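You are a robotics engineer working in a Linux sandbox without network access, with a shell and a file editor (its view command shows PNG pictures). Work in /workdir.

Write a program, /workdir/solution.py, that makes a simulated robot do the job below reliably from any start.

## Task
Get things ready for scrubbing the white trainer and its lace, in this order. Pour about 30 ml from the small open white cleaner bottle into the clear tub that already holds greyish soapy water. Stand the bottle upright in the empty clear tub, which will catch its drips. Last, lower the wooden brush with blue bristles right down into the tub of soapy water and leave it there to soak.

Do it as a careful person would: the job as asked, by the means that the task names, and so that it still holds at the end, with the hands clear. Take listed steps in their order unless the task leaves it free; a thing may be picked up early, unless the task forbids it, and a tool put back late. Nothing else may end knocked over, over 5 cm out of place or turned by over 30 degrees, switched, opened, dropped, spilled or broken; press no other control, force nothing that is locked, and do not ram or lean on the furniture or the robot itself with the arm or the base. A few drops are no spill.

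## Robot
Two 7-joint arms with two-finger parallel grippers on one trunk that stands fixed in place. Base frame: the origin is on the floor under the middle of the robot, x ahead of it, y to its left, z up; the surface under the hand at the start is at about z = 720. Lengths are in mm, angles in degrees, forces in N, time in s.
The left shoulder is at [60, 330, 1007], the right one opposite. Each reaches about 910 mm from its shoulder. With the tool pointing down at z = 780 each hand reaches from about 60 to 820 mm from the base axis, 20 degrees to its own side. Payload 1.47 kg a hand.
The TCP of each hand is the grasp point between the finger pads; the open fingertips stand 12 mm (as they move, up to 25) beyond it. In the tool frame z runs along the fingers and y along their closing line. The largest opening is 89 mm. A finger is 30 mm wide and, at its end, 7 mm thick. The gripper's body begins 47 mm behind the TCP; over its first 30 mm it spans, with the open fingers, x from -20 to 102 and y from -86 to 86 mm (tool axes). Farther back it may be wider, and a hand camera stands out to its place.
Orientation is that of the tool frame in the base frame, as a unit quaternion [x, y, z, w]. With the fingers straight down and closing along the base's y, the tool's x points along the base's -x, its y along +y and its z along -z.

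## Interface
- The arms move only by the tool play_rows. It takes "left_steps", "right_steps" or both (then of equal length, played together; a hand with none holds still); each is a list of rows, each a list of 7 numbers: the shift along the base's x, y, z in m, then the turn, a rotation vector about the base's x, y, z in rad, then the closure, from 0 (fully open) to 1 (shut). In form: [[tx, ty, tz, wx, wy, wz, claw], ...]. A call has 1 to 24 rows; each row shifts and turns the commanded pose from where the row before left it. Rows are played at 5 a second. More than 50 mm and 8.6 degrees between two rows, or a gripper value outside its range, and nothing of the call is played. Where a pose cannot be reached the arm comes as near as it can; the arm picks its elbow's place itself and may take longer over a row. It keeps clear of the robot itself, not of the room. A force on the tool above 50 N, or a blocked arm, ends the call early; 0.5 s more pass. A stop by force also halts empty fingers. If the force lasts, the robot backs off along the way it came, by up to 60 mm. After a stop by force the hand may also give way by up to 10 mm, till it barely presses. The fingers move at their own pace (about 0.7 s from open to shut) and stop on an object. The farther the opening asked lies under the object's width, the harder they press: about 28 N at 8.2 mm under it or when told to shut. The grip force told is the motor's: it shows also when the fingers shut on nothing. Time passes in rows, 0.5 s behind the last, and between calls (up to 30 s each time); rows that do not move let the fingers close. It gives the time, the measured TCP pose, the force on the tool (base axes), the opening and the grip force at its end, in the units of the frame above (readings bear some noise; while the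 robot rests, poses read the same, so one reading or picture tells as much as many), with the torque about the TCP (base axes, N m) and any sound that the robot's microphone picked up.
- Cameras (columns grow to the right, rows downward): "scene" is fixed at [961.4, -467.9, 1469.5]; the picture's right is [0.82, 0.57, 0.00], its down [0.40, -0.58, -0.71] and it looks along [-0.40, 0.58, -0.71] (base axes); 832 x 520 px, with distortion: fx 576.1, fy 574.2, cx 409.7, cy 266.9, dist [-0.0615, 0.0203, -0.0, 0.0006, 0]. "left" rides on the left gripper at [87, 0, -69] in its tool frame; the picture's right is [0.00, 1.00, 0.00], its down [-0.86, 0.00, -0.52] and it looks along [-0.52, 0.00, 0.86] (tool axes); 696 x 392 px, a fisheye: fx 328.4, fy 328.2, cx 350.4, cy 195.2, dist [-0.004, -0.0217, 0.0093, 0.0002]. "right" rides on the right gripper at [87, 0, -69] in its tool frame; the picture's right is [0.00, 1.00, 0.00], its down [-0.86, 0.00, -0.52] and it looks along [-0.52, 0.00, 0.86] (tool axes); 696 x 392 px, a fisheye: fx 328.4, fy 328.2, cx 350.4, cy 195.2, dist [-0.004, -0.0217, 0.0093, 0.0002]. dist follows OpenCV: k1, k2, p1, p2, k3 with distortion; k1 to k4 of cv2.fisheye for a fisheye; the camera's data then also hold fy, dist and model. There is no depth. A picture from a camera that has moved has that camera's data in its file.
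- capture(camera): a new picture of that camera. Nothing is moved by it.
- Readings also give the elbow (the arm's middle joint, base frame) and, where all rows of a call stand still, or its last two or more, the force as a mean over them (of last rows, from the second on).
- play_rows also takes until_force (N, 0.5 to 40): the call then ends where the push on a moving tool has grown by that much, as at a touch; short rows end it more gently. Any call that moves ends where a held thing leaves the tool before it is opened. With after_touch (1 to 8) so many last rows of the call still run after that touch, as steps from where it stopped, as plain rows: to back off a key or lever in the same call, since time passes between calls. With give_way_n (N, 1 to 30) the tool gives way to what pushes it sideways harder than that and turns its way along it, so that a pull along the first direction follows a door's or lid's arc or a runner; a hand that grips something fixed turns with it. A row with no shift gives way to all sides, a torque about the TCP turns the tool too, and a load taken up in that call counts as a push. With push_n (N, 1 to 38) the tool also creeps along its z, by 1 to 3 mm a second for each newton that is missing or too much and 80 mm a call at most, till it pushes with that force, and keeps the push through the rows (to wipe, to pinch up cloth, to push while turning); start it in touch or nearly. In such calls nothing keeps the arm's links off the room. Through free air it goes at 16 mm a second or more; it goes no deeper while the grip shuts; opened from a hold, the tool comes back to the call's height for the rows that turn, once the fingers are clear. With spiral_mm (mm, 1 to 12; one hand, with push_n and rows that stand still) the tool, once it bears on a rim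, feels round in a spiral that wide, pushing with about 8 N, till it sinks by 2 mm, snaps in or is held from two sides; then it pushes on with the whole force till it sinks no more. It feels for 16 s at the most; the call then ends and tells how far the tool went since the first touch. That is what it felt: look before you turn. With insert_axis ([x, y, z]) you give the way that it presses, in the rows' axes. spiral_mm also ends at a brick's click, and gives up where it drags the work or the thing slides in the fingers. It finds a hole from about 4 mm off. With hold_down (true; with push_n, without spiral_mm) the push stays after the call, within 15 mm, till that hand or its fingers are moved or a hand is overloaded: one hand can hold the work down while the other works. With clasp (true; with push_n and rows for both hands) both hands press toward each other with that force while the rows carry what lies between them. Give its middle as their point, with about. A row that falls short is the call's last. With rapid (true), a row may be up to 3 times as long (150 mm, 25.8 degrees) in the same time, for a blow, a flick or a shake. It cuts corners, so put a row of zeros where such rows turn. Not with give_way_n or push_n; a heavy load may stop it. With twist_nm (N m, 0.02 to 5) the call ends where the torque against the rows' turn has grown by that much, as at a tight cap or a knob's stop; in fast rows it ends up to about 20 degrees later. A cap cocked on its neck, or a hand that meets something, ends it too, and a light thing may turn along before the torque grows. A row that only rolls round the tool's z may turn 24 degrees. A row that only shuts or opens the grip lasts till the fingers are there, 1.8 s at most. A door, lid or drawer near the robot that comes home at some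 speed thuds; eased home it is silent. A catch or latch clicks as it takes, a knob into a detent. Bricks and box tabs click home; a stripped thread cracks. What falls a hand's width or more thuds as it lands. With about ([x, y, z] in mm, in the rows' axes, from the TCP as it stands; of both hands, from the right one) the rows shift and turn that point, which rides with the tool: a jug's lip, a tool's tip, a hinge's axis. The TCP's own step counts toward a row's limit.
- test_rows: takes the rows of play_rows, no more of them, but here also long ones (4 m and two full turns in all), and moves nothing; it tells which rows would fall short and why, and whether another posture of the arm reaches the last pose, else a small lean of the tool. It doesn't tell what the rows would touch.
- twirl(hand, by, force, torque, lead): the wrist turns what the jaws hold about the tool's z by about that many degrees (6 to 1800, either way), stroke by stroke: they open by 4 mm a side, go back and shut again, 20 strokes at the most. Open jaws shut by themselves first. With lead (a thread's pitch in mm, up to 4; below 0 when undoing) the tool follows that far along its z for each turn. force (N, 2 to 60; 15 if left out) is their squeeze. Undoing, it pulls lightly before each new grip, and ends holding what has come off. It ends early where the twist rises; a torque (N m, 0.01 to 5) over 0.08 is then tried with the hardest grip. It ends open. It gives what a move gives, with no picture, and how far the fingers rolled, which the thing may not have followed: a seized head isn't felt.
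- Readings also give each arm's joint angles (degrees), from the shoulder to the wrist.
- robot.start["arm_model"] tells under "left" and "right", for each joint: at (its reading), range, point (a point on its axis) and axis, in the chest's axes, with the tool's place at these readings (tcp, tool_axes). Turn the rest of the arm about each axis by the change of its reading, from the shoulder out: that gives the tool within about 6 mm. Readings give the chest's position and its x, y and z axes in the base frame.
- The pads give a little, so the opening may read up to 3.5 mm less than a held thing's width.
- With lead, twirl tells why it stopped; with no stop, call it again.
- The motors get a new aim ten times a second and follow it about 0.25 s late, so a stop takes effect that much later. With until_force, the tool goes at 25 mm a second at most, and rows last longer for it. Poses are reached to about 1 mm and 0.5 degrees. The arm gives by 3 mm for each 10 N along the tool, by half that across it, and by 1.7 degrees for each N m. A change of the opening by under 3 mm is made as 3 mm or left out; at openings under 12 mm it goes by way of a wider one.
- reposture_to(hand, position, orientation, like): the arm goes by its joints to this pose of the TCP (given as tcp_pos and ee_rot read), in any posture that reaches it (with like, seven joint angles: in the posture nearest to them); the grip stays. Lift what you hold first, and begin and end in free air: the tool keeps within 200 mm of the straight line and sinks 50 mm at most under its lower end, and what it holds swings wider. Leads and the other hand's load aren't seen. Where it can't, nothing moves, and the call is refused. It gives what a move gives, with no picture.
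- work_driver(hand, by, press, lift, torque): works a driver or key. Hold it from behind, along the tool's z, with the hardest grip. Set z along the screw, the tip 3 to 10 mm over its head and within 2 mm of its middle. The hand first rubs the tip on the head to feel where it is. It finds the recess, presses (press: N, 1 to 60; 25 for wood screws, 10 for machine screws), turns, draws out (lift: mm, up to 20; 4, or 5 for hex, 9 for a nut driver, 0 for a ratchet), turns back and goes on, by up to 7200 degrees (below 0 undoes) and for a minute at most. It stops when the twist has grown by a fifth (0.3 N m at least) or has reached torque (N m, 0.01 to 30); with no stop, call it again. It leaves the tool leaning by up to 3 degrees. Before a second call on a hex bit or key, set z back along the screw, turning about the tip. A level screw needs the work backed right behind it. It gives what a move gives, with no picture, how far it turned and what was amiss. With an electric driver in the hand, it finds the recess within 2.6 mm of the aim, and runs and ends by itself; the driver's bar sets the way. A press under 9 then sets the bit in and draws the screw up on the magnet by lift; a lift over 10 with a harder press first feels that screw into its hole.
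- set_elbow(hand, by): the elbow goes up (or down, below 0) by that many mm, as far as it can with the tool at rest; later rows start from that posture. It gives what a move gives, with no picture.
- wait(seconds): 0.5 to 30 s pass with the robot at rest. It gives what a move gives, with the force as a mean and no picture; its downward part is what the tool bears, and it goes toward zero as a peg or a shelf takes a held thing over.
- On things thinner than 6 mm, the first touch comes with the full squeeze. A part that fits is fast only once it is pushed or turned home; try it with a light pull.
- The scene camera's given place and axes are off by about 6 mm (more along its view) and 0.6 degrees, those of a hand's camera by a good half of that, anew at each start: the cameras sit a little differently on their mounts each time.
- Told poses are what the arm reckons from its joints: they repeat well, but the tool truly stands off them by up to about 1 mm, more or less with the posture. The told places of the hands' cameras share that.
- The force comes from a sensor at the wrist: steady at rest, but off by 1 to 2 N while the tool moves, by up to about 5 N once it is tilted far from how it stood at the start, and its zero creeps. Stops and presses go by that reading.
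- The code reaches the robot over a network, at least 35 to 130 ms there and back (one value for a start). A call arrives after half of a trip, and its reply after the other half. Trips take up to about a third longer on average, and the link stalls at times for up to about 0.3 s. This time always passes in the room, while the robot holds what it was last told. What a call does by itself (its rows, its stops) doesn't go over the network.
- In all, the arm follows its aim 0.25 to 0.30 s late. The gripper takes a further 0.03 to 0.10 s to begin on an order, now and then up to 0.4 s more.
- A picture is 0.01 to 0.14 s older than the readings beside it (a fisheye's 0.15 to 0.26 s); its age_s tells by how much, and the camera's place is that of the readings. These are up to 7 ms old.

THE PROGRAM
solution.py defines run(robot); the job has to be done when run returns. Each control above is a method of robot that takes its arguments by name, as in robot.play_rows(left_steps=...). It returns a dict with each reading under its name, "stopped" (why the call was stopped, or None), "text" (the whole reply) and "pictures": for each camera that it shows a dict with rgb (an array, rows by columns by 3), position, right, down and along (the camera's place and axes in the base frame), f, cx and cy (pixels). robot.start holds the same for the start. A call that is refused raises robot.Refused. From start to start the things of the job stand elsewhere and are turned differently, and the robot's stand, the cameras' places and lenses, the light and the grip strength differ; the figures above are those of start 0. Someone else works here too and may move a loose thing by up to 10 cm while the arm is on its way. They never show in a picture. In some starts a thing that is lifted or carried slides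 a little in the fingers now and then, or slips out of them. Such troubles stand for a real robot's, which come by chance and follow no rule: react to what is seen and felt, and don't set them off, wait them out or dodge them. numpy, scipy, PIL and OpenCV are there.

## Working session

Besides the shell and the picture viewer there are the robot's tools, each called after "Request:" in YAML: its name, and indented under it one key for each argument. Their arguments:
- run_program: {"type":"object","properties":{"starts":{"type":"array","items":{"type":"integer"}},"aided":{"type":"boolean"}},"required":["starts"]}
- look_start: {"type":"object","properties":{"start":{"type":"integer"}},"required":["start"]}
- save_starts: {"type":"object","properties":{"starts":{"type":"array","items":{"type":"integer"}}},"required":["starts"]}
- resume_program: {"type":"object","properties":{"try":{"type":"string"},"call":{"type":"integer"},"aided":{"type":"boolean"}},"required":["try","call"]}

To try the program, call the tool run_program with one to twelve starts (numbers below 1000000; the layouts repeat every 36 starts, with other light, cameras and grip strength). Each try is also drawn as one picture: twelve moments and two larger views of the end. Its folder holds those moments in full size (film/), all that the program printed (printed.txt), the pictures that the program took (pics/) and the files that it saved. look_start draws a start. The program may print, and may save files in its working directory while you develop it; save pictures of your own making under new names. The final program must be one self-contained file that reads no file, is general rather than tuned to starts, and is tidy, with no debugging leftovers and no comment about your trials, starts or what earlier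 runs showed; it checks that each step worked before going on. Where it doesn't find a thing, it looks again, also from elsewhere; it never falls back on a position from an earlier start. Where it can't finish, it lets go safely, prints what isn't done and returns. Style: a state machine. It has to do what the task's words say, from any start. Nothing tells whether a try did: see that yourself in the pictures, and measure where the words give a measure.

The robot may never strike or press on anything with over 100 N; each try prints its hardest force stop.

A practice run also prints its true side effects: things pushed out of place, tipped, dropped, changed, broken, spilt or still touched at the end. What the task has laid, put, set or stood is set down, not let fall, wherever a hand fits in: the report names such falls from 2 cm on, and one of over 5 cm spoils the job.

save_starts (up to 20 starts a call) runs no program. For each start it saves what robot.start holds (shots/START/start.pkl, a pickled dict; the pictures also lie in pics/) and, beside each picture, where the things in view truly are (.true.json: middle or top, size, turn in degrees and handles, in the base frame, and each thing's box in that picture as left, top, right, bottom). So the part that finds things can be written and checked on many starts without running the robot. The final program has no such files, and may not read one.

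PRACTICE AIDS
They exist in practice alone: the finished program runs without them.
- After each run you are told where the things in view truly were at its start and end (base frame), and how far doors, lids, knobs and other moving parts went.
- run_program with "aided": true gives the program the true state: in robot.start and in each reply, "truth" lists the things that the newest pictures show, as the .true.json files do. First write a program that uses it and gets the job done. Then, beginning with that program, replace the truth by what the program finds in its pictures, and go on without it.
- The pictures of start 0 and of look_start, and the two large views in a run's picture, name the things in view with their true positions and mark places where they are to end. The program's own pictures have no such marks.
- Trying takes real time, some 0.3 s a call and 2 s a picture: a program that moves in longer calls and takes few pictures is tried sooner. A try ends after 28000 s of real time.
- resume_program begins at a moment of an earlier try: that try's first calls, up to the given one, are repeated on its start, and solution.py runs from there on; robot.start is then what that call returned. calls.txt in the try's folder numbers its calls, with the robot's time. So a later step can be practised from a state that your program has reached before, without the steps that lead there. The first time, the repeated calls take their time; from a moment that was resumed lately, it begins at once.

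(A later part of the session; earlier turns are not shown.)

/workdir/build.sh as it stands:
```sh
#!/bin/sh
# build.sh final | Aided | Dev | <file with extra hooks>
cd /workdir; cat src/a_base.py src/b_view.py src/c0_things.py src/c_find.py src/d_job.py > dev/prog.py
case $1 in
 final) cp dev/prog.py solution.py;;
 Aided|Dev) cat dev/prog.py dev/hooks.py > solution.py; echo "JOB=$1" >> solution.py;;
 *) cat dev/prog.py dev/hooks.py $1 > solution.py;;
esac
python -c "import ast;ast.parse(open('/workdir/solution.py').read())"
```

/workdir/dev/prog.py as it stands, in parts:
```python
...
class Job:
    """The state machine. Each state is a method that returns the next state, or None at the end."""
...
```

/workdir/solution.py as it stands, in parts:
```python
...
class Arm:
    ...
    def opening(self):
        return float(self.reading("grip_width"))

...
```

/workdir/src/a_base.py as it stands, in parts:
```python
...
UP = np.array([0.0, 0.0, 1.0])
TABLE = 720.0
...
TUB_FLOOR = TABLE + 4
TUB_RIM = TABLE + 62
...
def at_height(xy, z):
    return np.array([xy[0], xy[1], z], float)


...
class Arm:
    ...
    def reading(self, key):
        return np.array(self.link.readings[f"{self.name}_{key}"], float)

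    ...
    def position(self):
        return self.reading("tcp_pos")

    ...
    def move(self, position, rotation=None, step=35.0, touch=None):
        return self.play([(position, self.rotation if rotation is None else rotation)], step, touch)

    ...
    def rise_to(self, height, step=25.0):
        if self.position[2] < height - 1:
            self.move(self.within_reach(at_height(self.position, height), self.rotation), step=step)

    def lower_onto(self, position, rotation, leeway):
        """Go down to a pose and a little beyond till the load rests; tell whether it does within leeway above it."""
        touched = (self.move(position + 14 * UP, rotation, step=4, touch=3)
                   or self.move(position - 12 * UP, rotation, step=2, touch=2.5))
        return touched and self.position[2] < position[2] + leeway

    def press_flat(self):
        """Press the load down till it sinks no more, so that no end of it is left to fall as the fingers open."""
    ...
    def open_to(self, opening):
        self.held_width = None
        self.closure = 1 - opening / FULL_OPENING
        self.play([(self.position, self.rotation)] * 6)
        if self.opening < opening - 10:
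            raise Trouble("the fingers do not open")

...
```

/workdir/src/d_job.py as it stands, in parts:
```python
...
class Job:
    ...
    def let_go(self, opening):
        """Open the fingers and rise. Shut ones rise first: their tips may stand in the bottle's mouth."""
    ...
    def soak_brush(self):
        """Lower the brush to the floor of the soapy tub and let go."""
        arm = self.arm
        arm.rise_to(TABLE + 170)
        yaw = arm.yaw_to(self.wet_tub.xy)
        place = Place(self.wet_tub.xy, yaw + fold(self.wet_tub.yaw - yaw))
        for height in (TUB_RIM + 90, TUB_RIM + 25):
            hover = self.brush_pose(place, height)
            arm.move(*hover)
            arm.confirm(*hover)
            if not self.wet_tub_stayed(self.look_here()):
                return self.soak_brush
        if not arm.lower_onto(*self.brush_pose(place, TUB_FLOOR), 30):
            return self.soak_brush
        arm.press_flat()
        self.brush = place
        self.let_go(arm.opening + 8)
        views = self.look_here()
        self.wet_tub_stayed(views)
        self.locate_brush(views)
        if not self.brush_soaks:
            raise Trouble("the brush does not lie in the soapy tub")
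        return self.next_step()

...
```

```bash
cd /workdir; python -c "
from PIL import Image
p='runs/072_start1177/pics/'
fs=['090_left','097_left','105_left','109_left','119_left']
im=Image.new('RGB',(696*2,392*3))
for i,f in enumerate(fs): im.paste(Image.open(p+f+'.png'),((i%2)*696,(i//2)*392))
im.save('dev/m1177.png')"; sed -n 150,305p src/a_base.py
```

```text
        model, chest, axes = start["arm_model"][name], start["chest position"], np.array(start["chest axes"])
        self.model_angles = np.array(model["at"])
        self.ranges = np.array(model["range"])
        self.joint_points = np.array(model["point"]) @ axes + chest
        self.joint_axes = np.array([unit(axis) for axis in np.array(model["axis"]) @ axes])
        self.model_position = np.array(model["tcp"]) @ axes + chest
        self.model_rotation = Rotation.from_matrix((np.array(model["tool_axes"]) @ axes).T).as_matrix()
        self.shoulder = self.joint_points[1]

    def reading(self, key):
        return np.array(self.link.readings[f"{self.name}_{key}"], float)

    @property
    def position(self):
        return self.reading("tcp_pos")

    @property
    def rotation(self):
        return Rotation.from_quat(self.reading("ee_rot")).as_matrix()

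    @property
    def opening(self):
        return float(self.reading("grip_width"))

    @property
    def is_shut(self):
        return self.opening < 10

    def yaw_to(self, xy):
        return bearing(xy[:2] - self.shoulder[:2])

    def distance_to(self, xy):
        return np.linalg.norm(xy[:2] - self.shoulder[:2])

    def reaches(self, position, rotation):
        """Whether the wrist of this pose lies within the stretched arm's length."""
        flange = position - 247 * rotation[:, 2] - self.shoulder
        along = flange @ rotation[:, 2]
        return np.hypot(along, np.linalg.norm(flange - along * rotation[:, 2]) - 76) <= WRIST_REACH

    def within_reach(self, position, rotation):
        """The position, drawn in toward the shoulder as far as is needed to reach it."""
        inward = -3 * heading(self.yaw_to(position))
        candidates = (position + count * inward for count in range(100))
        return next((nearer for nearer in candidates if self.reaches(nearer, rotation)), position)

    def forward(self, angles):
        """Tool position and rotation, and each joint's point and axis, at these joint angles."""
        turns = Rotation.from_rotvec(self.joint_axes * np.radians(angles - self.model_angles)[:, None]).as_matrix()
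        rotation, shift, points, axes = np.eye(3), np.zeros(3), [], []
        for point, axis, joint_turn in zip(self.joint_points, self.joint_axes, turns):
            points.append(rotation @ point + shift)
            axes.append(rotation @ axis)
            shift = shift + rotation @ (point - joint_turn @ point)
            rotation = rotation @ joint_turn
        return rotation @ self.model_position + shift, rotation @ self.model_rotation, np.array(points), np.array(axes)

    def posture_for(self, position, rotation):
        """Joint angles for a pose, with the elbow up and the arm heading straight for it."""
        angles = self.ELBOW_UP.copy()
        angles[0] = self.yaw_to(position - 200 * rotation[:, 2])
        for _ in range(100):
            now_position, now_rotation, points, axes = self.forward(angles)
            error = np.r_[position - now_position, 200 * Rotation.from_matrix(rotation @ now_rotation.T).as_rotvec()]
            if np.linalg.norm(error) < 0.2:
                break
            jacobian = np.vstack([np.cross(axes, now_position - points).T, 200 * axes.T])
            damping = (25 + 2 * np.linalg.norm(error)) * np.eye(6)
            step = jacobian.T @ np.linalg.solve(jacobian @ jacobian.T + damping, error)
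            step *= min(1.0, 0.3 / np.abs(step).max())
            angles = np.clip(angles + np.degrees(step), self.ranges[:, 0] + 3, self.ranges[:, 1] - 3)
        return angles

    def swing_to(self, position, rotation):
        """Go to a pose high over the table by the joints, into a posture that is good to work from."""
        stopped = self.link.call("reposture_to", hand=self.name, position=np.asarray(position, float).tolist(),
                                 orientation=Rotation.from_matrix(rotation).as_quat().tolist(),
                                 like=self.posture_for(position, rotation).tolist())
        if stopped:
            raise Trouble(f"the {self.name} arm was stopped: {stopped}")

    def play(self, poses, step=45.0, touch=None):
        """Go through poses, by step mm a row at most.

        With touch (N), stop where the hand meets something, and tell whether it did.
        """
        poses = [(self.position, self.rotation)] + list(poses)
        rows = []
        for (last_position, last_rotation), (position, rotation) in zip(poses, poses[1:]):
            shift = position - last_position
            spin = Rotation.from_matrix(rotation @ last_rotation.T).as_rotvec()
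            count = int(np.ceil(max(1, np.linalg.norm(shift) / step, np.degrees(np.linalg.norm(spin)) / 7)))
            rows += [[*(np.r_[shift / 1000, spin] / count).tolist(), float(np.clip(self.closure, 0, 1))]] * count
        options = {"until_force": touch} if touch else {}
        for first in range(0, len(rows), 24):
            stopped = self.link.call("play_rows", **{f"{self.name}_steps": rows[first:first + 24]}, **options)
            if self.held_width and self.opening < self.held_width - 9:
                raise Trouble("the held thing has slipped")
            if stopped and touch and "as was asked" in stopped:
                return True
            if stopped:
                raise Trouble(f"the {self.name} arm was stopped: {stopped}")
        return False

    def move(self, position, rotation=None, step=35.0, touch=None):
        return self.play([(position, self.rotation if rotation is None else rotation)], step, touch)

    def confirm(self, position, rotation, slack=6.0):
        """Make sure that the hand stands where it was sent."""
        twist = np.degrees(Rotation.from_matrix(rotation @ self.rotation.T).magnitude())
        if np.linalg.norm(position - self.position) > slack or twist > 5:
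            raise Trouble(f"the {self.name} hand fell short of its aim")

    def rise_to(self, height, step=25.0):
        if self.position[2] < height - 1:
            self.move(self.within_reach(at_height(self.position, height), self.rotation), step=step)

    def lower_onto(self, position, rotation, leeway):
        """Go down to a pose and a little beyond till the load rests; tell whether it does within leeway above it."""
        touched = (self.move(position + 14 * UP, rotation, step=4, touch=3)
                   or self.move(position - 12 * UP, rotation, step=2, touch=2.5))
        return touched and self.position[2] < position[2] + leeway

    def press_flat(self):
        """Press the load down till it sinks no more, so that no end of it is left to fall as the fingers open."""
        for _ in range(4):
            height = self.position[2]
            self.move(self.position - 15 * UP, step=1.5, touch=8)
            if self.position[2] > height - 1:
                break
        self.link.call("wait", seconds=1.5)

    def open_to(self, opening):
        self.held_width = None
        self.closure = 1 - opening / FULL_OPENING
        self.play([(self.position, self.rotation)] * 6)
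        if self.opening < opening - 10:
            raise Trouble("the fingers do not open")

    def shut_on(self, least, most):
        """Shut the fingers and make sure that they hold something of the right width."""
        self.open_to(0.0)
        if not least <= self.opening <= most:
            raise Trouble(f"the fingers shut to {self.opening:.0f} mm")
        self.held_width = self.opening

    def spheres(self):
        """Middles and radii of balls that cover the arm, to tell what it hides in a picture."""
        position, rotation, points, _ = self.forward(self.reading("joint angles"))
        flange = position - 247 * rotation[:, 2]
        chain = [at_height(self.shoulder, TABLE), self.shoulder, points[3], points[5], flange,
                 position - 100 * rotation[:, 2]]
        links = np.vstack([np.linspace(a, b, 9) for a, b in zip(chain, chain[1:])])
        outline = gripper_outline(self.opening)
        gripper = self.position + np.vstack([outline, outline * (0, 1, 1)]) @ self.rotation.T
        return [(point, 65.0) for point in links], [(point, 7.0) for point in gripper]
```

View /workdir/dev/m1177.png

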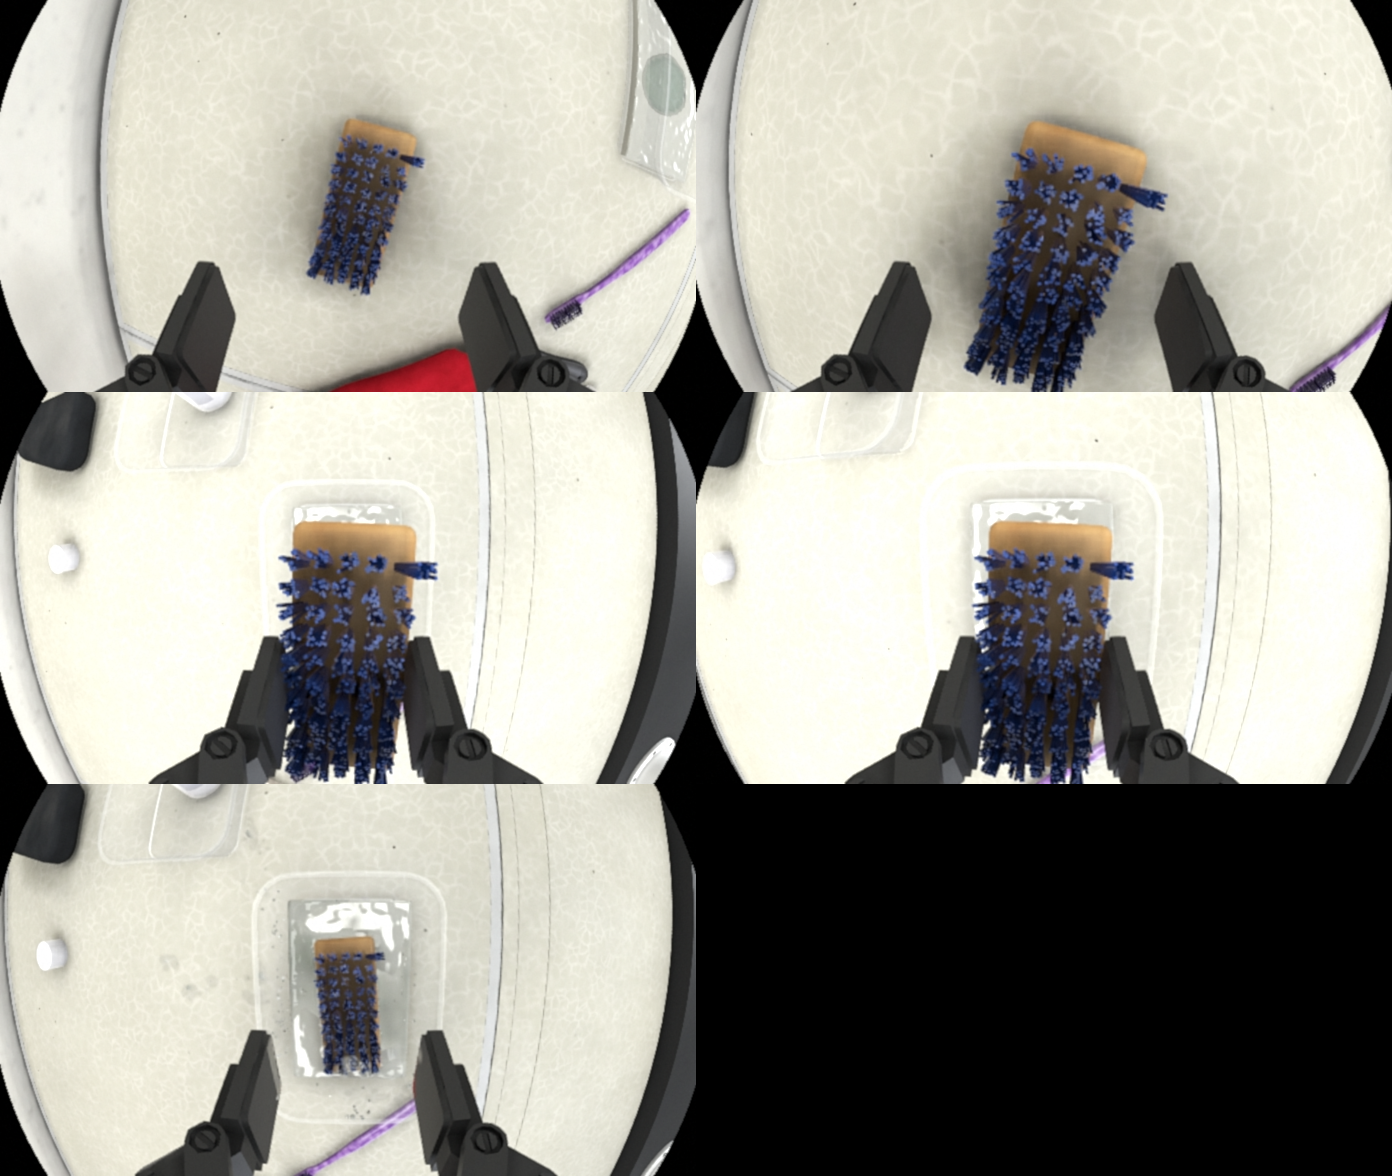

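```bash
cd /workdir; cat > dev/x16.py <<'E'
def run(robot):
    j=Job(robot);a=max(j.arms,key=lambda a:a.reading('grasp_force'));a.closure=1;n=a.name;a.held_width=a.opening
    def rep(t,pic=True):
        r=j.link.readings;print(t,r['t'],np.round(a.position,1),a.opening,r[n+'_contact_force'],r[n+'_ft_torque'],(r['stopped'] or '')[:20])
        if pic: robot.capture(camera=n)
    rep('start',False); print(np.round(a.rotation,2))
    call=j.link.call
    def c(control,**k):
        s=call(control,**k);rep(control,True);return s
    j.link.call=c
    print(a.lower_onto(at_height(a.position,a.position[2]-25-TUB_RIM+TUB_FLOOR),a.rotation,30), TUB_RIM,TUB_FLOOR)
    a.press_flat()
    a.open_to(a.opening+8)
    a.rise_to(TABLE+165,step=10)
E
./build.sh dev/x16.py; grep -n "TUB_\|BRUSH_" src/a_base.py src/c0_things.py | head -20; cat runs/072_start1177/pics/109_left.json; cat runs/072_start1177/pics/119_left.json
```

```text
src/a_base.py:27:BRUSH_HALF = np.array([52.0, 22.0])
src/a_base.py:28:BRUSH_HEIGHT = 34.0
src/a_base.py:29:TUB_HALF = np.array([81.0, 56.0])
src/a_base.py:30:TUB_FLOOR = TABLE + 4
src/a_base.py:31:TUB_RIM = TABLE + 62
src/a_base.py:95:    return np.hypot(outline_distance(tub, TUB_HALF - 2, points), np.maximum(points[:, 2] - TUB_RIM, 0)).min()
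src/c0_things.py:12:TUB_LINES = (Outline(TUB_RIM, (83, 58), 22), Outline(TUB_FLOOR, (68.5, 43.5), 11))
src/c0_things.py:13:TUB_MARGIN = 100
src/c0_things.py:14:BRUSH_MARGIN = 64
src/c0_things.py:56:    colour, weight = view.top_view(area, z, 1, TUB_MARGIN)
src/c0_things.py:69:    for line in TUB_LINES:
src/c0_things.py:70:        distances = template_distances(line.half, line.corner, yaw, TUB_MARGIN)
src/c0_things.py:79:    fields = (np.dstack([line_field(view, area, line.z) for line in TUB_LINES]) for view in views)
src/c0_things.py:85:    return outline_distance(tub, TUB_HALF, area.grid(0, CELL)) > TUB_HALF[1] - 12
src/c0_things.py:106:    area = Area(tub.xy, TUB_MARGIN)
src/c0_things.py:108:                          weights=abs(template_distances(line.half, line.corner, tub.yaw, TUB_MARGIN)) < 2)
src/c0_things.py:109:               for view in views for line in TUB_LINES)
src/c0_things.py:114:    inside = 1 / (1 + np.exp(template_distances(BRUSH_HALF, 6, yaw, BRUSH_MARGIN) / 3))
src/c0_things.py:122:        colour, weight = view.top_view(area, TABLE + 26, CELL, BRUSH_MARGIN)
src/c0_things.py:126:        colour, _ = view.top_view(area, TABLE + 12, CELL, BRUSH_MARGIN)
{"position": [578.6, -40.0, 938.6], "right": [-0.9999, 0.0129, 0.0033], "down": [0.0132, 0.9844, 0.1756], "along": [-0.0011, 0.1756, -0.9844], "f": 328.4, "cx": 350.4, "cy": 195.2, "fy": 328.2, "dist": [-0.004, -0.0217, 0.0093, 0.0002], "model": "fisheye", "age_s": 0.183}{"position": [577.6, -40.2, 979.6], "right": [-0.9999, 0.0133, -0.0052], "down": [0.0122, 0.9848, 0.1733], "along": [0.0074, 0.1732, -0.9849], "f": 328.4, "cx": 350.4, "cy": 195.2, "fy": 328.2, "dist": [-0.004, -0.0217, 0.0093, 0.0002], "model": "fisheye", "age_s": 0.174}
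```

Request:
resume_program:
  try: "072_start1177"
  call: 96

```text
start 1177: the program ran to its end; ended at 162 s after 12 calls; force stops 0; side effects: none; picture: runs/073_start1177/film.png
truly, at the start (base frame, mm): white cleaner bottle middle [907.0, 178.0, 777.0], turned 87.0 degrees; right plastic tub middle [580.0, 10.0, 751.0], turned 0.0 degrees; left plastic tub middle [706.0, -175.0, 751.0], turned -6.0 degrees; blue scrubbing brush middle [810.0, 153.0, 737.0], turned 86.0 degrees; purple toothbrush middle [574.0, 161.0, 728.0], turned 40.0 degrees; black suede brush middle [630.0, 259.0, 730.0], turned -20.0 degrees; white shoelace middle [555.0, 429.0, 735.0]
truly, at the end (base frame, mm): white cleaner bottle middle [703.0, -177.0, 781.0], turned 62.0 degrees; right plastic tub middle [579.0, 10.0, 751.0], turned 0.0 degrees; left plastic tub middle [706.0, -175.0, 751.0], turned -6.0 degrees; blue scrubbing brush middle [581.0, -4.0, 741.0], turned 92.0 degrees; purple toothbrush middle [574.0, 161.0, 728.0], turned 40.0 degrees; black suede brush middle [630.0, 259.0, 730.0], turned -20.0 degrees; white bottle cap middle [900.0, -30.0, 734.0], turned -90.0 degrees; red cloth middle [739.0, 354.0, 733.0], its own corners [[571.0, 359.0, 743.0], [752.0, 344.0, 725.0], [831.0, 437.0, 723.0], [788.0, 363.0, 773.0]], 45% lying open; sponge middle [730.0, -330.0, 736.0]; black polishing block middle [923.0, -177.0, 742.0], turned -94.0 degrees; white shoelace middle [555.0, 429.0, 735.0]
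truly, parts that move: spray bottle trigger turns from 0 (shut) to 20 (open) degrees: -0 at the start, -0 to -0 on the way, -0 at the end
start 146.7 [578.4  15.5 843.5] 44.5 [-0.3, 0.3, -1.1] [-0.05, -0.04, 0.02] 
[[-0.01 -1.   -0.01]
 [-0.93  0.01 -0.36]
 [ 0.36  0.   -0.93]]
play_rows 150.9 [578.9  15.5 775.4] 44.5 [-0.4, 0.3, -0.9] [-0.06, -0.06, 0.03] 
play_rows 153.2 [578.9  15.6 765.4] 44.5 [-0.5, 0.2, -0.2] [-0.04, -0.05, 0.03] stopped in row 7 (le
True 782.0 724.0
play_rows 154.8 [578.9  14.8 765.3] 44.5 [-0.4, 0.3, -0.4] [-0.06, -0.05, 0.02] stopped in row 5 (le
wait 156.9 [578.1  15.  765.3] 44.5 [-0.5, 0.4, -0.3] [-0.03, -0.06, 0.03] 
play_rows 159.0 [578.1  15.  765.2] 52.5 [-0.4, 0.3, -0.4] [-0.06, -0.05, 0.03] 
play_rows 162.0 [578.5  15.3 885.7] 52.5 [-0.4, 0.3, -0.6] [-0.07, -0.05, 0.03]
```

```bash
cd /workdir; ./build.sh final; cmp solution.py dev/solution_v10.py && echo same; ls runs/073_start1177/pics | tail -14; python -c "
from PIL import Image
import glob
fs=sorted(glob.glob('runs/073_start1177/pics/*_left.png'))[-6:]
im=Image.new('RGB',(696*2,392*3))
for i,f in enumerate(fs): im.paste(Image.open(f),((i%2)*696,(i//2)*392))
im.save('dev/m1177b.png')"
```

```text
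same
117_scene.json
117_scene.png
119_left.json
119_left.png
121_left.json
121_left.png
124_left.json
124_left.png
126_left.json
126_left.png
128_left.json
128_left.png
130_left.json
130_left.png
```

View /workdir/dev/m1177b.png

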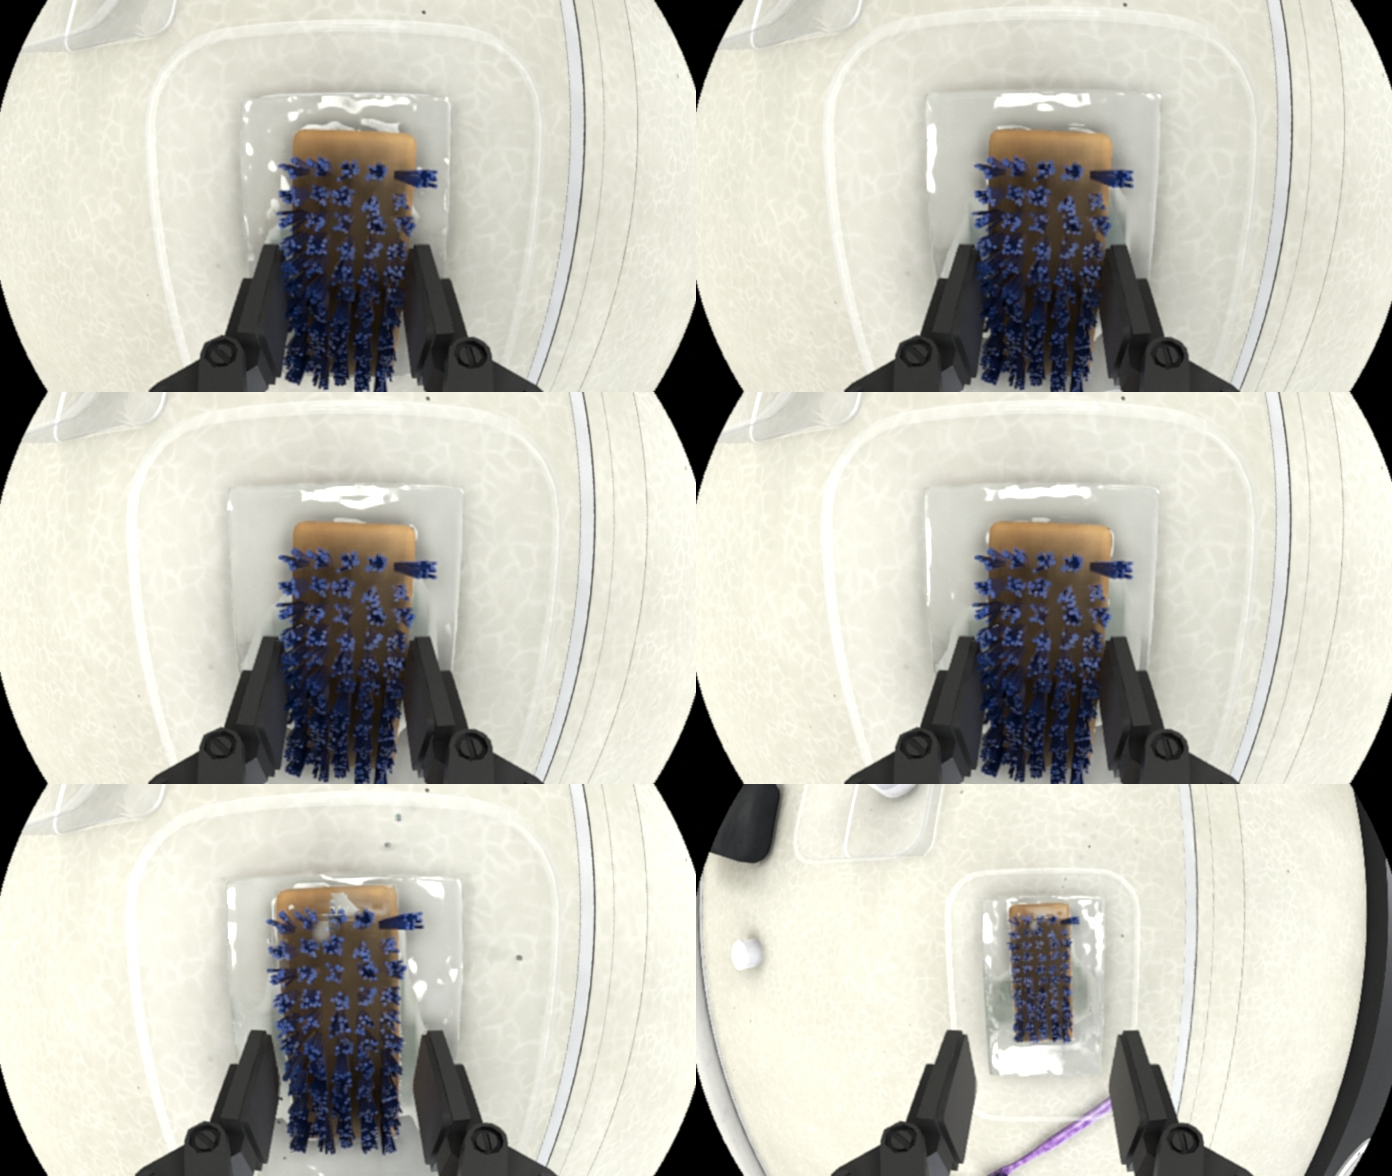

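```bash
cd /workdir; cat > dev/x17.py <<'E'
def run(robot):
    j=Job(robot);a=max(j.arms,key=lambda a:a.reading('grasp_force'));a.closure=1;n=a.name;a.held_width=a.opening
    def rep(t,pic=True):
        r=j.link.readings;print(t,r['t'],np.round(a.position,1),a.opening,r[n+'_grasp_force'],r[n+'_contact_force'],r[n+'_ft_torque'],(r['stopped'] or '')[:20],end=' ')
        if pic:
            c=robot.capture(camera=n)
            print([{k:v for k,v in t.items() if k not in('name','box')} for t in c['truth'] if 'blue' in t['name']])
    rep('start')
    a.lower_onto(at_height(a.position,a.position[2]-25-TUB_RIM+TUB_FLOOR),a.rotation,30);rep('down')
    a.press_flat();rep('pressed')
    w=a.opening
    for d in (-4,-1,2,5,8):
        a.open_to(w+d);rep('open %d'%d)
    a.rise_to(TABLE+165,step=10);rep('up')
E
./build.sh dev/x17.py
```

```text
(no output)
```

Request:
resume_program:
  try: "072_start1177"
  call: 96
  aided: true

```text
start 1177: the program ran to its end; ended at 169 s after 19 calls; force stops 0; side effects: none; picture: runs/074_start1177/film.png
truly, at the start (base frame, mm): white cleaner bottle middle [907.0, 178.0, 777.0], turned 87.0 degrees; right plastic tub middle [580.0, 10.0, 751.0], turned 0.0 degrees; left plastic tub middle [706.0, -175.0, 751.0], turned -6.0 degrees; blue scrubbing brush middle [810.0, 153.0, 737.0], turned 86.0 degrees; purple toothbrush middle [574.0, 161.0, 728.0], turned 40.0 degrees; black suede brush middle [630.0, 259.0, 730.0], turned -20.0 degrees; white shoelace middle [555.0, 429.0, 735.0]
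truly, at the end (base frame, mm): white cleaner bottle middle [703.0, -177.0, 781.0], turned 62.0 degrees; right plastic tub middle [580.0, 10.0, 751.0], turned 0.0 degrees; left plastic tub middle [706.0, -175.0, 751.0], turned -6.0 degrees; blue scrubbing brush middle [578.0, 7.0, 741.0], turned 88.0 degrees; purple toothbrush middle [574.0, 161.0, 728.0], turned 40.0 degrees; black suede brush middle [630.0, 259.0, 730.0], turned -20.0 degrees; white bottle cap middle [900.0, -30.0, 734.0], turned -90.0 degrees; red cloth middle [739.0, 354.0, 733.0], its own corners [[571.0, 359.0, 743.0], [752.0, 344.0, 725.0], [831.0, 437.0, 723.0], [788.0, 363.0, 773.0]], 45% lying open; sponge middle [730.0, -330.0, 736.0]; black polishing block middle [923.0, -177.0, 742.0], turned -94.0 degrees; white shoelace middle [555.0, 429.0, 735.0]
start 146.7 [578.4  15.5 843.5] 44.5 27.3 [-0.3, 0.3, -1.1] [-0.05, -0.04, 0.02]  [{'centre': [579.0, 7.0, 822.0], 'size': [104.0, 44.0, 34.0], 'yaw': 87.0, 'tilt': 6, 'foot_top_z': [802.0, 842.0]}]
down 153.1 [578.9  15.5 765.6] 44.5 28.1 [-0.5, 0.3, 0.0] [-0.03, -0.06, 0.03] stopped in row 7 (le [{'centre': [579.0, 7.0, 744.0], 'size': [104.0, 44.0, 34.0], 'yaw': 87.0, 'tilt': 6, 'foot_top_z': [724.0, 764.0]}]
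pressed 156.9 [578.   15.7 765.4] 44.5 28.3 [-0.5, 0.3, -0.3] [-0.02, -0.07, 0.04]  [{'centre': [578.0, 7.0, 744.0], 'size': [104.0, 44.0, 34.0], 'yaw': 87.0, 'tilt': 6, 'foot_top_z': [724.0, 763.0]}]
open -4 158.7 [578.   15.7 765.3] 44.5 10.9 [-0.4, 0.2, -0.5] [-0.02, -0.06, 0.03]  [{'centre': [578.0, 8.0, 744.0], 'size': [104.0, 44.0, 34.0], 'yaw': 87.0, 'tilt': 6, 'foot_top_z': [724.0, 763.0]}]
open -1 160.6 [578.1  15.7 765.4] 44.5 0.4 [-0.7, 0.3, -0.5] [-0.04, -0.07, 0.03]  [{'centre': [578.0, 7.0, 742.0], 'size': [104.0, 44.0, 34.0], 'yaw': 88.0, 'tilt': 1, 'foot_top_z': [724.0, 760.0]}]
open 2 162.4 [578.2  15.7 765.4] 47.4 0.0 [-0.5, 0.2, -0.5] [-0.04, -0.07, 0.03]  [{'centre': [578.0, 7.0, 741.0], 'size': [104.0, 44.0, 34.0], 'yaw': 88.0, 'tilt': 0, 'foot_top_z': [724.0, 758.0]}]
open 5 164.3 [578.2  15.7 765.4] 49.9 0.1 [-0.5, 0.2, -0.6] [-0.05, -0.07, 0.03]  [{'centre': [578.0, 7.0, 741.0], 'size': [104.0, 44.0, 34.0], 'yaw': 88.0, 'tilt': 0, 'foot_top_z': [724.0, 758.0]}]
open 8 166.1 [578.2  15.7 765.4] 53.1 0.1 [-0.5, 0.3, -0.5] [-0.06, -0.06, 0.03]  [{'centre': [578.0, 7.0, 741.0], 'size': [104.0, 44.0, 34.0], 'yaw': 88.0, 'tilt': 0, 'foot_top_z': [724.0, 758.0]}]
up 169.2 [578.2  15.2 885.1] 53.1 0.0 [-0.3, 0.4, -0.5] [-0.08, -0.03, 0.02]  [{'centre': [578.0, 7.0, 741.0], 'size': [104.0, 44.0, 34.0], 'yaw': 88.0, 'tilt': 0, 'foot_top_z': [724.0, 758.0]}]
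```

```bash
cd /workdir; python - <<'E'
p='src/a_base.py';s=open(p).read()
old=s[s.index('    def press_flat(self):'):s.index('    def open_to(self, opening):')]
new='''    def settle_load(self):
        """Press the load flat in a slack grip and ease it free, so that no end of it is left to fall."""
        width = self.opening
        self.open_to(width - 4)
        for _ in range(4):
            height = self.position[2]
            self.move(self.position - 15 * UP, step=1.5, touch=8)
            if self.position[2] > height - 1:
                break
        for gap in (-1, 2):
            self.open_to(width + gap)

'''
open(p,'w').write(s.replace(old,new))
p='src/d_job.py';s=open(p).read()
s=s.replace('''        arm.press_flat()
        self.brush = place
        self.let_go(arm.opening + 8)''','''        arm.settle_load()
        self.brush = place
        self.let_go(arm.opening + 5)''')
open(p,'w').write(s)
E
cat > dev/x18.py <<'E'
def run(robot):
    j=Job(robot);a=max(j.arms,key=lambda a:a.reading('grasp_force'));a.closure=1;n=a.name;a.held_width=a.opening
    def rep(t,pic=True):
        r=j.link.readings;print(t,r['t'],np.round(a.position,1),a.opening,r[n+'_grasp_force'],(r['stopped'] or '')[:20],end=' ')
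        if pic:
            c=robot.capture(camera=n)
            print([{k:v for k,v in t.items() if k not in('name','box','size')} for t in c['truth'] if 'blue' in t['name']])
    rep('start')
    if a.position[2]>820:
        a.lower_onto(at_height(a.position,a.position[2]-25-TUB_RIM+TUB_FLOOR),a.rotation,30);rep('down')
    call=j.link.call
    def c(control,**k):
        s=call(control,**k);rep(control);return s
    j.link.call=c
    a.settle_load()
    a.open_to(a.opening+5)
    a.rise_to(TABLE+165,step=10)
E
./build.sh dev/x18.py; ls -d runs/*1132; tail -22 $(ls -d runs/*1132 | head -1)/calls.txt; tail -12 $(ls -d runs/*1132 | tail -1)/calls.txt;  cat $(ls -d runs/*1132 | tail -1)/printed.txt
```

```text
runs/051_start1132
runs/052_start1132
runs/053_start1132
runs/054_start1132
runs/055_start1132
runs/056_start1132
runs/057_start1132
runs/062_start1132
109 183.7 s play_rows
110 185.5 s play_rows
111 187.1 s play_rows
112 189.5 s play_rows
113 190.6 s wait
114 190.6 s capture
115 190.8 s capture
116 193.6 s play_rows
117 194.7 s wait
118 194.8 s capture
119 194.9 s capture
120 200.9 s play_rows
121 203.4 s play_rows
122 205.4 s play_rows
123 208.7 s play_rows
124 209.8 s wait
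125 209.8 s capture
126 210.0 s capture
127 213.5 s wait
128 215.6 s play_rows
129 217.0 s play_rows
130 219.1 s reposture_to
117 194.7 s wait
118 194.8 s capture
119 194.9 s capture
120 200.9 s play_rows
121 203.4 s play_rows
122 205.2 s play_rows
123 207.0 s play_rows
124 209.1 s wait
125 211.2 s play_rows
126 211.2 s capture
127 214.5 s play_rows
128 214.6 s capture
start 203.4 [592.9  11.5 759.4] 44.0 [-0.1, 0.5, -0.1] [-0.06, -0.01, -0.03] stopped in row 9 (le
play_rows 205.2 [592.4  11.8 757.4] 44.0 [-0.3, 0.3, -0.1] [-0.07, -0.07, -0.05] stopped in row 6 (le
play_rows 207.0 [592.8  11.3 757.4] 44.0 [0.1, 0.3, -0.5] [-0.04, -0.05, -0.03] stopped in row 6 (le
wait 209.1 [591.6  11.2 757.6] 44.0 [-0.2, 0.6, -0.3] [-0.04, -0.05, -0.02] 
open 211.2 [592.4  11.5 757.7] 51.6 [-0.2, 0.2, -0.5] [-0.02, -0.05, -0.02] 
up 214.5 [592.4  11.7 884.8] 51.1 [0.0, 0.4, -0.4] [-0.04, -0.02, -0.03] 
```

Request:
resume_program:
  try: "072_start1177"
  call: 96
  aided: true

```text
start 1177: the program ran to its end; ended at 168 s after 18 calls; force stops 0; side effects: none; picture: runs/075_start1177/film.png
truly, at the start (base frame, mm): white cleaner bottle middle [907.0, 178.0, 777.0], turned 87.0 degrees; right plastic tub middle [580.0, 10.0, 751.0], turned 0.0 degrees; left plastic tub middle [706.0, -175.0, 751.0], turned -6.0 degrees; blue scrubbing brush middle [810.0, 153.0, 737.0], turned 86.0 degrees; purple toothbrush middle [574.0, 161.0, 728.0], turned 40.0 degrees; black suede brush middle [630.0, 259.0, 730.0], turned -20.0 degrees; white shoelace middle [555.0, 429.0, 735.0]
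truly, at the end (base frame, mm): white cleaner bottle middle [703.0, -177.0, 781.0], turned 62.0 degrees; right plastic tub middle [580.0, 10.0, 751.0], turned 0.0 degrees; left plastic tub middle [706.0, -175.0, 751.0], turned -6.0 degrees; blue scrubbing brush middle [579.0, 7.0, 741.0], turned 89.0 degrees; purple toothbrush middle [574.0, 161.0, 728.0], turned 40.0 degrees; black suede brush middle [630.0, 259.0, 730.0], turned -20.0 degrees; white bottle cap middle [900.0, -30.0, 734.0], turned -90.0 degrees; red cloth middle [739.0, 354.0, 733.0], its own corners [[571.0, 359.0, 743.0], [752.0, 344.0, 725.0], [831.0, 437.0, 723.0], [788.0, 363.0, 773.0]], 45% lying open; sponge middle [730.0, -330.0, 736.0]; black polishing block middle [923.0, -177.0, 742.0], turned -94.0 degrees; white shoelace middle [555.0, 429.0, 735.0]
start 146.7 [578.4  15.5 843.5] 44.5 27.3  [{'centre': [579.0, 7.0, 822.0], 'yaw': 87.0, 'tilt': 6, 'foot_top_z': [802.0, 842.0]}]
down 153.1 [578.8  15.3 765.6] 44.5 28.1 stopped in row 7 (le [{'centre': [579.0, 7.0, 744.0], 'yaw': 87.0, 'tilt': 6, 'foot_top_z': [724.0, 764.0]}]
play_rows 154.9 [578.8  15.3 765.5] 44.5 10.9  [{'centre': [579.0, 7.0, 744.0], 'yaw': 87.0, 'tilt': 6, 'foot_top_z': [724.0, 763.0]}]
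play_rows 157.1 [578.8  15.2 760.7] 44.2 11.0 stopped in row 8 (le [{'centre': [579.0, 8.0, 741.0], 'yaw': 89.0, 'tilt': 0, 'foot_top_z': [724.0, 759.0]}]
play_rows 158.8 [578.9  15.  760.3] 44.2 10.7 stopped in row 5 (le [{'centre': [580.0, 8.0, 741.0], 'yaw': 89.0, 'tilt': 0, 'foot_top_z': [724.0, 758.0]}]
play_rows 160.6 [577.9  14.9 760.2] 44.2 0.6  [{'centre': [579.0, 7.0, 741.0], 'yaw': 89.0, 'tilt': 0, 'foot_top_z': [724.0, 758.0]}]
play_rows 162.4 [577.9  15.  760.2] 46.7 0.0  [{'centre': [579.0, 7.0, 741.0], 'yaw': 89.0, 'tilt': 0, 'foot_top_z': [724.0, 758.0]}]
play_rows 164.5 [577.9  15.  760.2] 51.8 0.1  [{'centre': [579.0, 7.0, 741.0], 'yaw': 89.0, 'tilt': 0, 'foot_top_z': [724.0, 758.0]}]
play_rows 167.8 [578.3  15.3 885.9] 51.8 0.1  [{'centre': [579.0, 7.0, 741.0], 'yaw': 89.0, 'tilt': 0, 'foot_top_z': [724.0, 758.0]}]
```

```bash
cd /workdir; ./build.sh final; cp solution.py dev/solution_v11.py; diff dev/solution_v10.py solution.py; awk 'length>120' solution.py | wc -l
```

```text
273,274c273,276
<     def press_flat(self):
<         """Press the load down till it sinks no more, so that no end of it is left to fall as the fingers open."""
---
>     def settle_load(self):
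>         """Press the load flat in a slack grip and ease it free, so that no end of it is left to fall."""
>         width = self.opening
>         self.open_to(width - 4)
280c282,283
<         self.link.call("wait", seconds=1.5)
---
>         for gap in (-1, 2):
>             self.open_to(width + gap)
1280c1283
<         arm.press_flat()
---
>         arm.settle_load()
1282c1285
<         self.let_go(arm.opening + 8)
---
>         self.let_go(arm.opening + 5)
0
```

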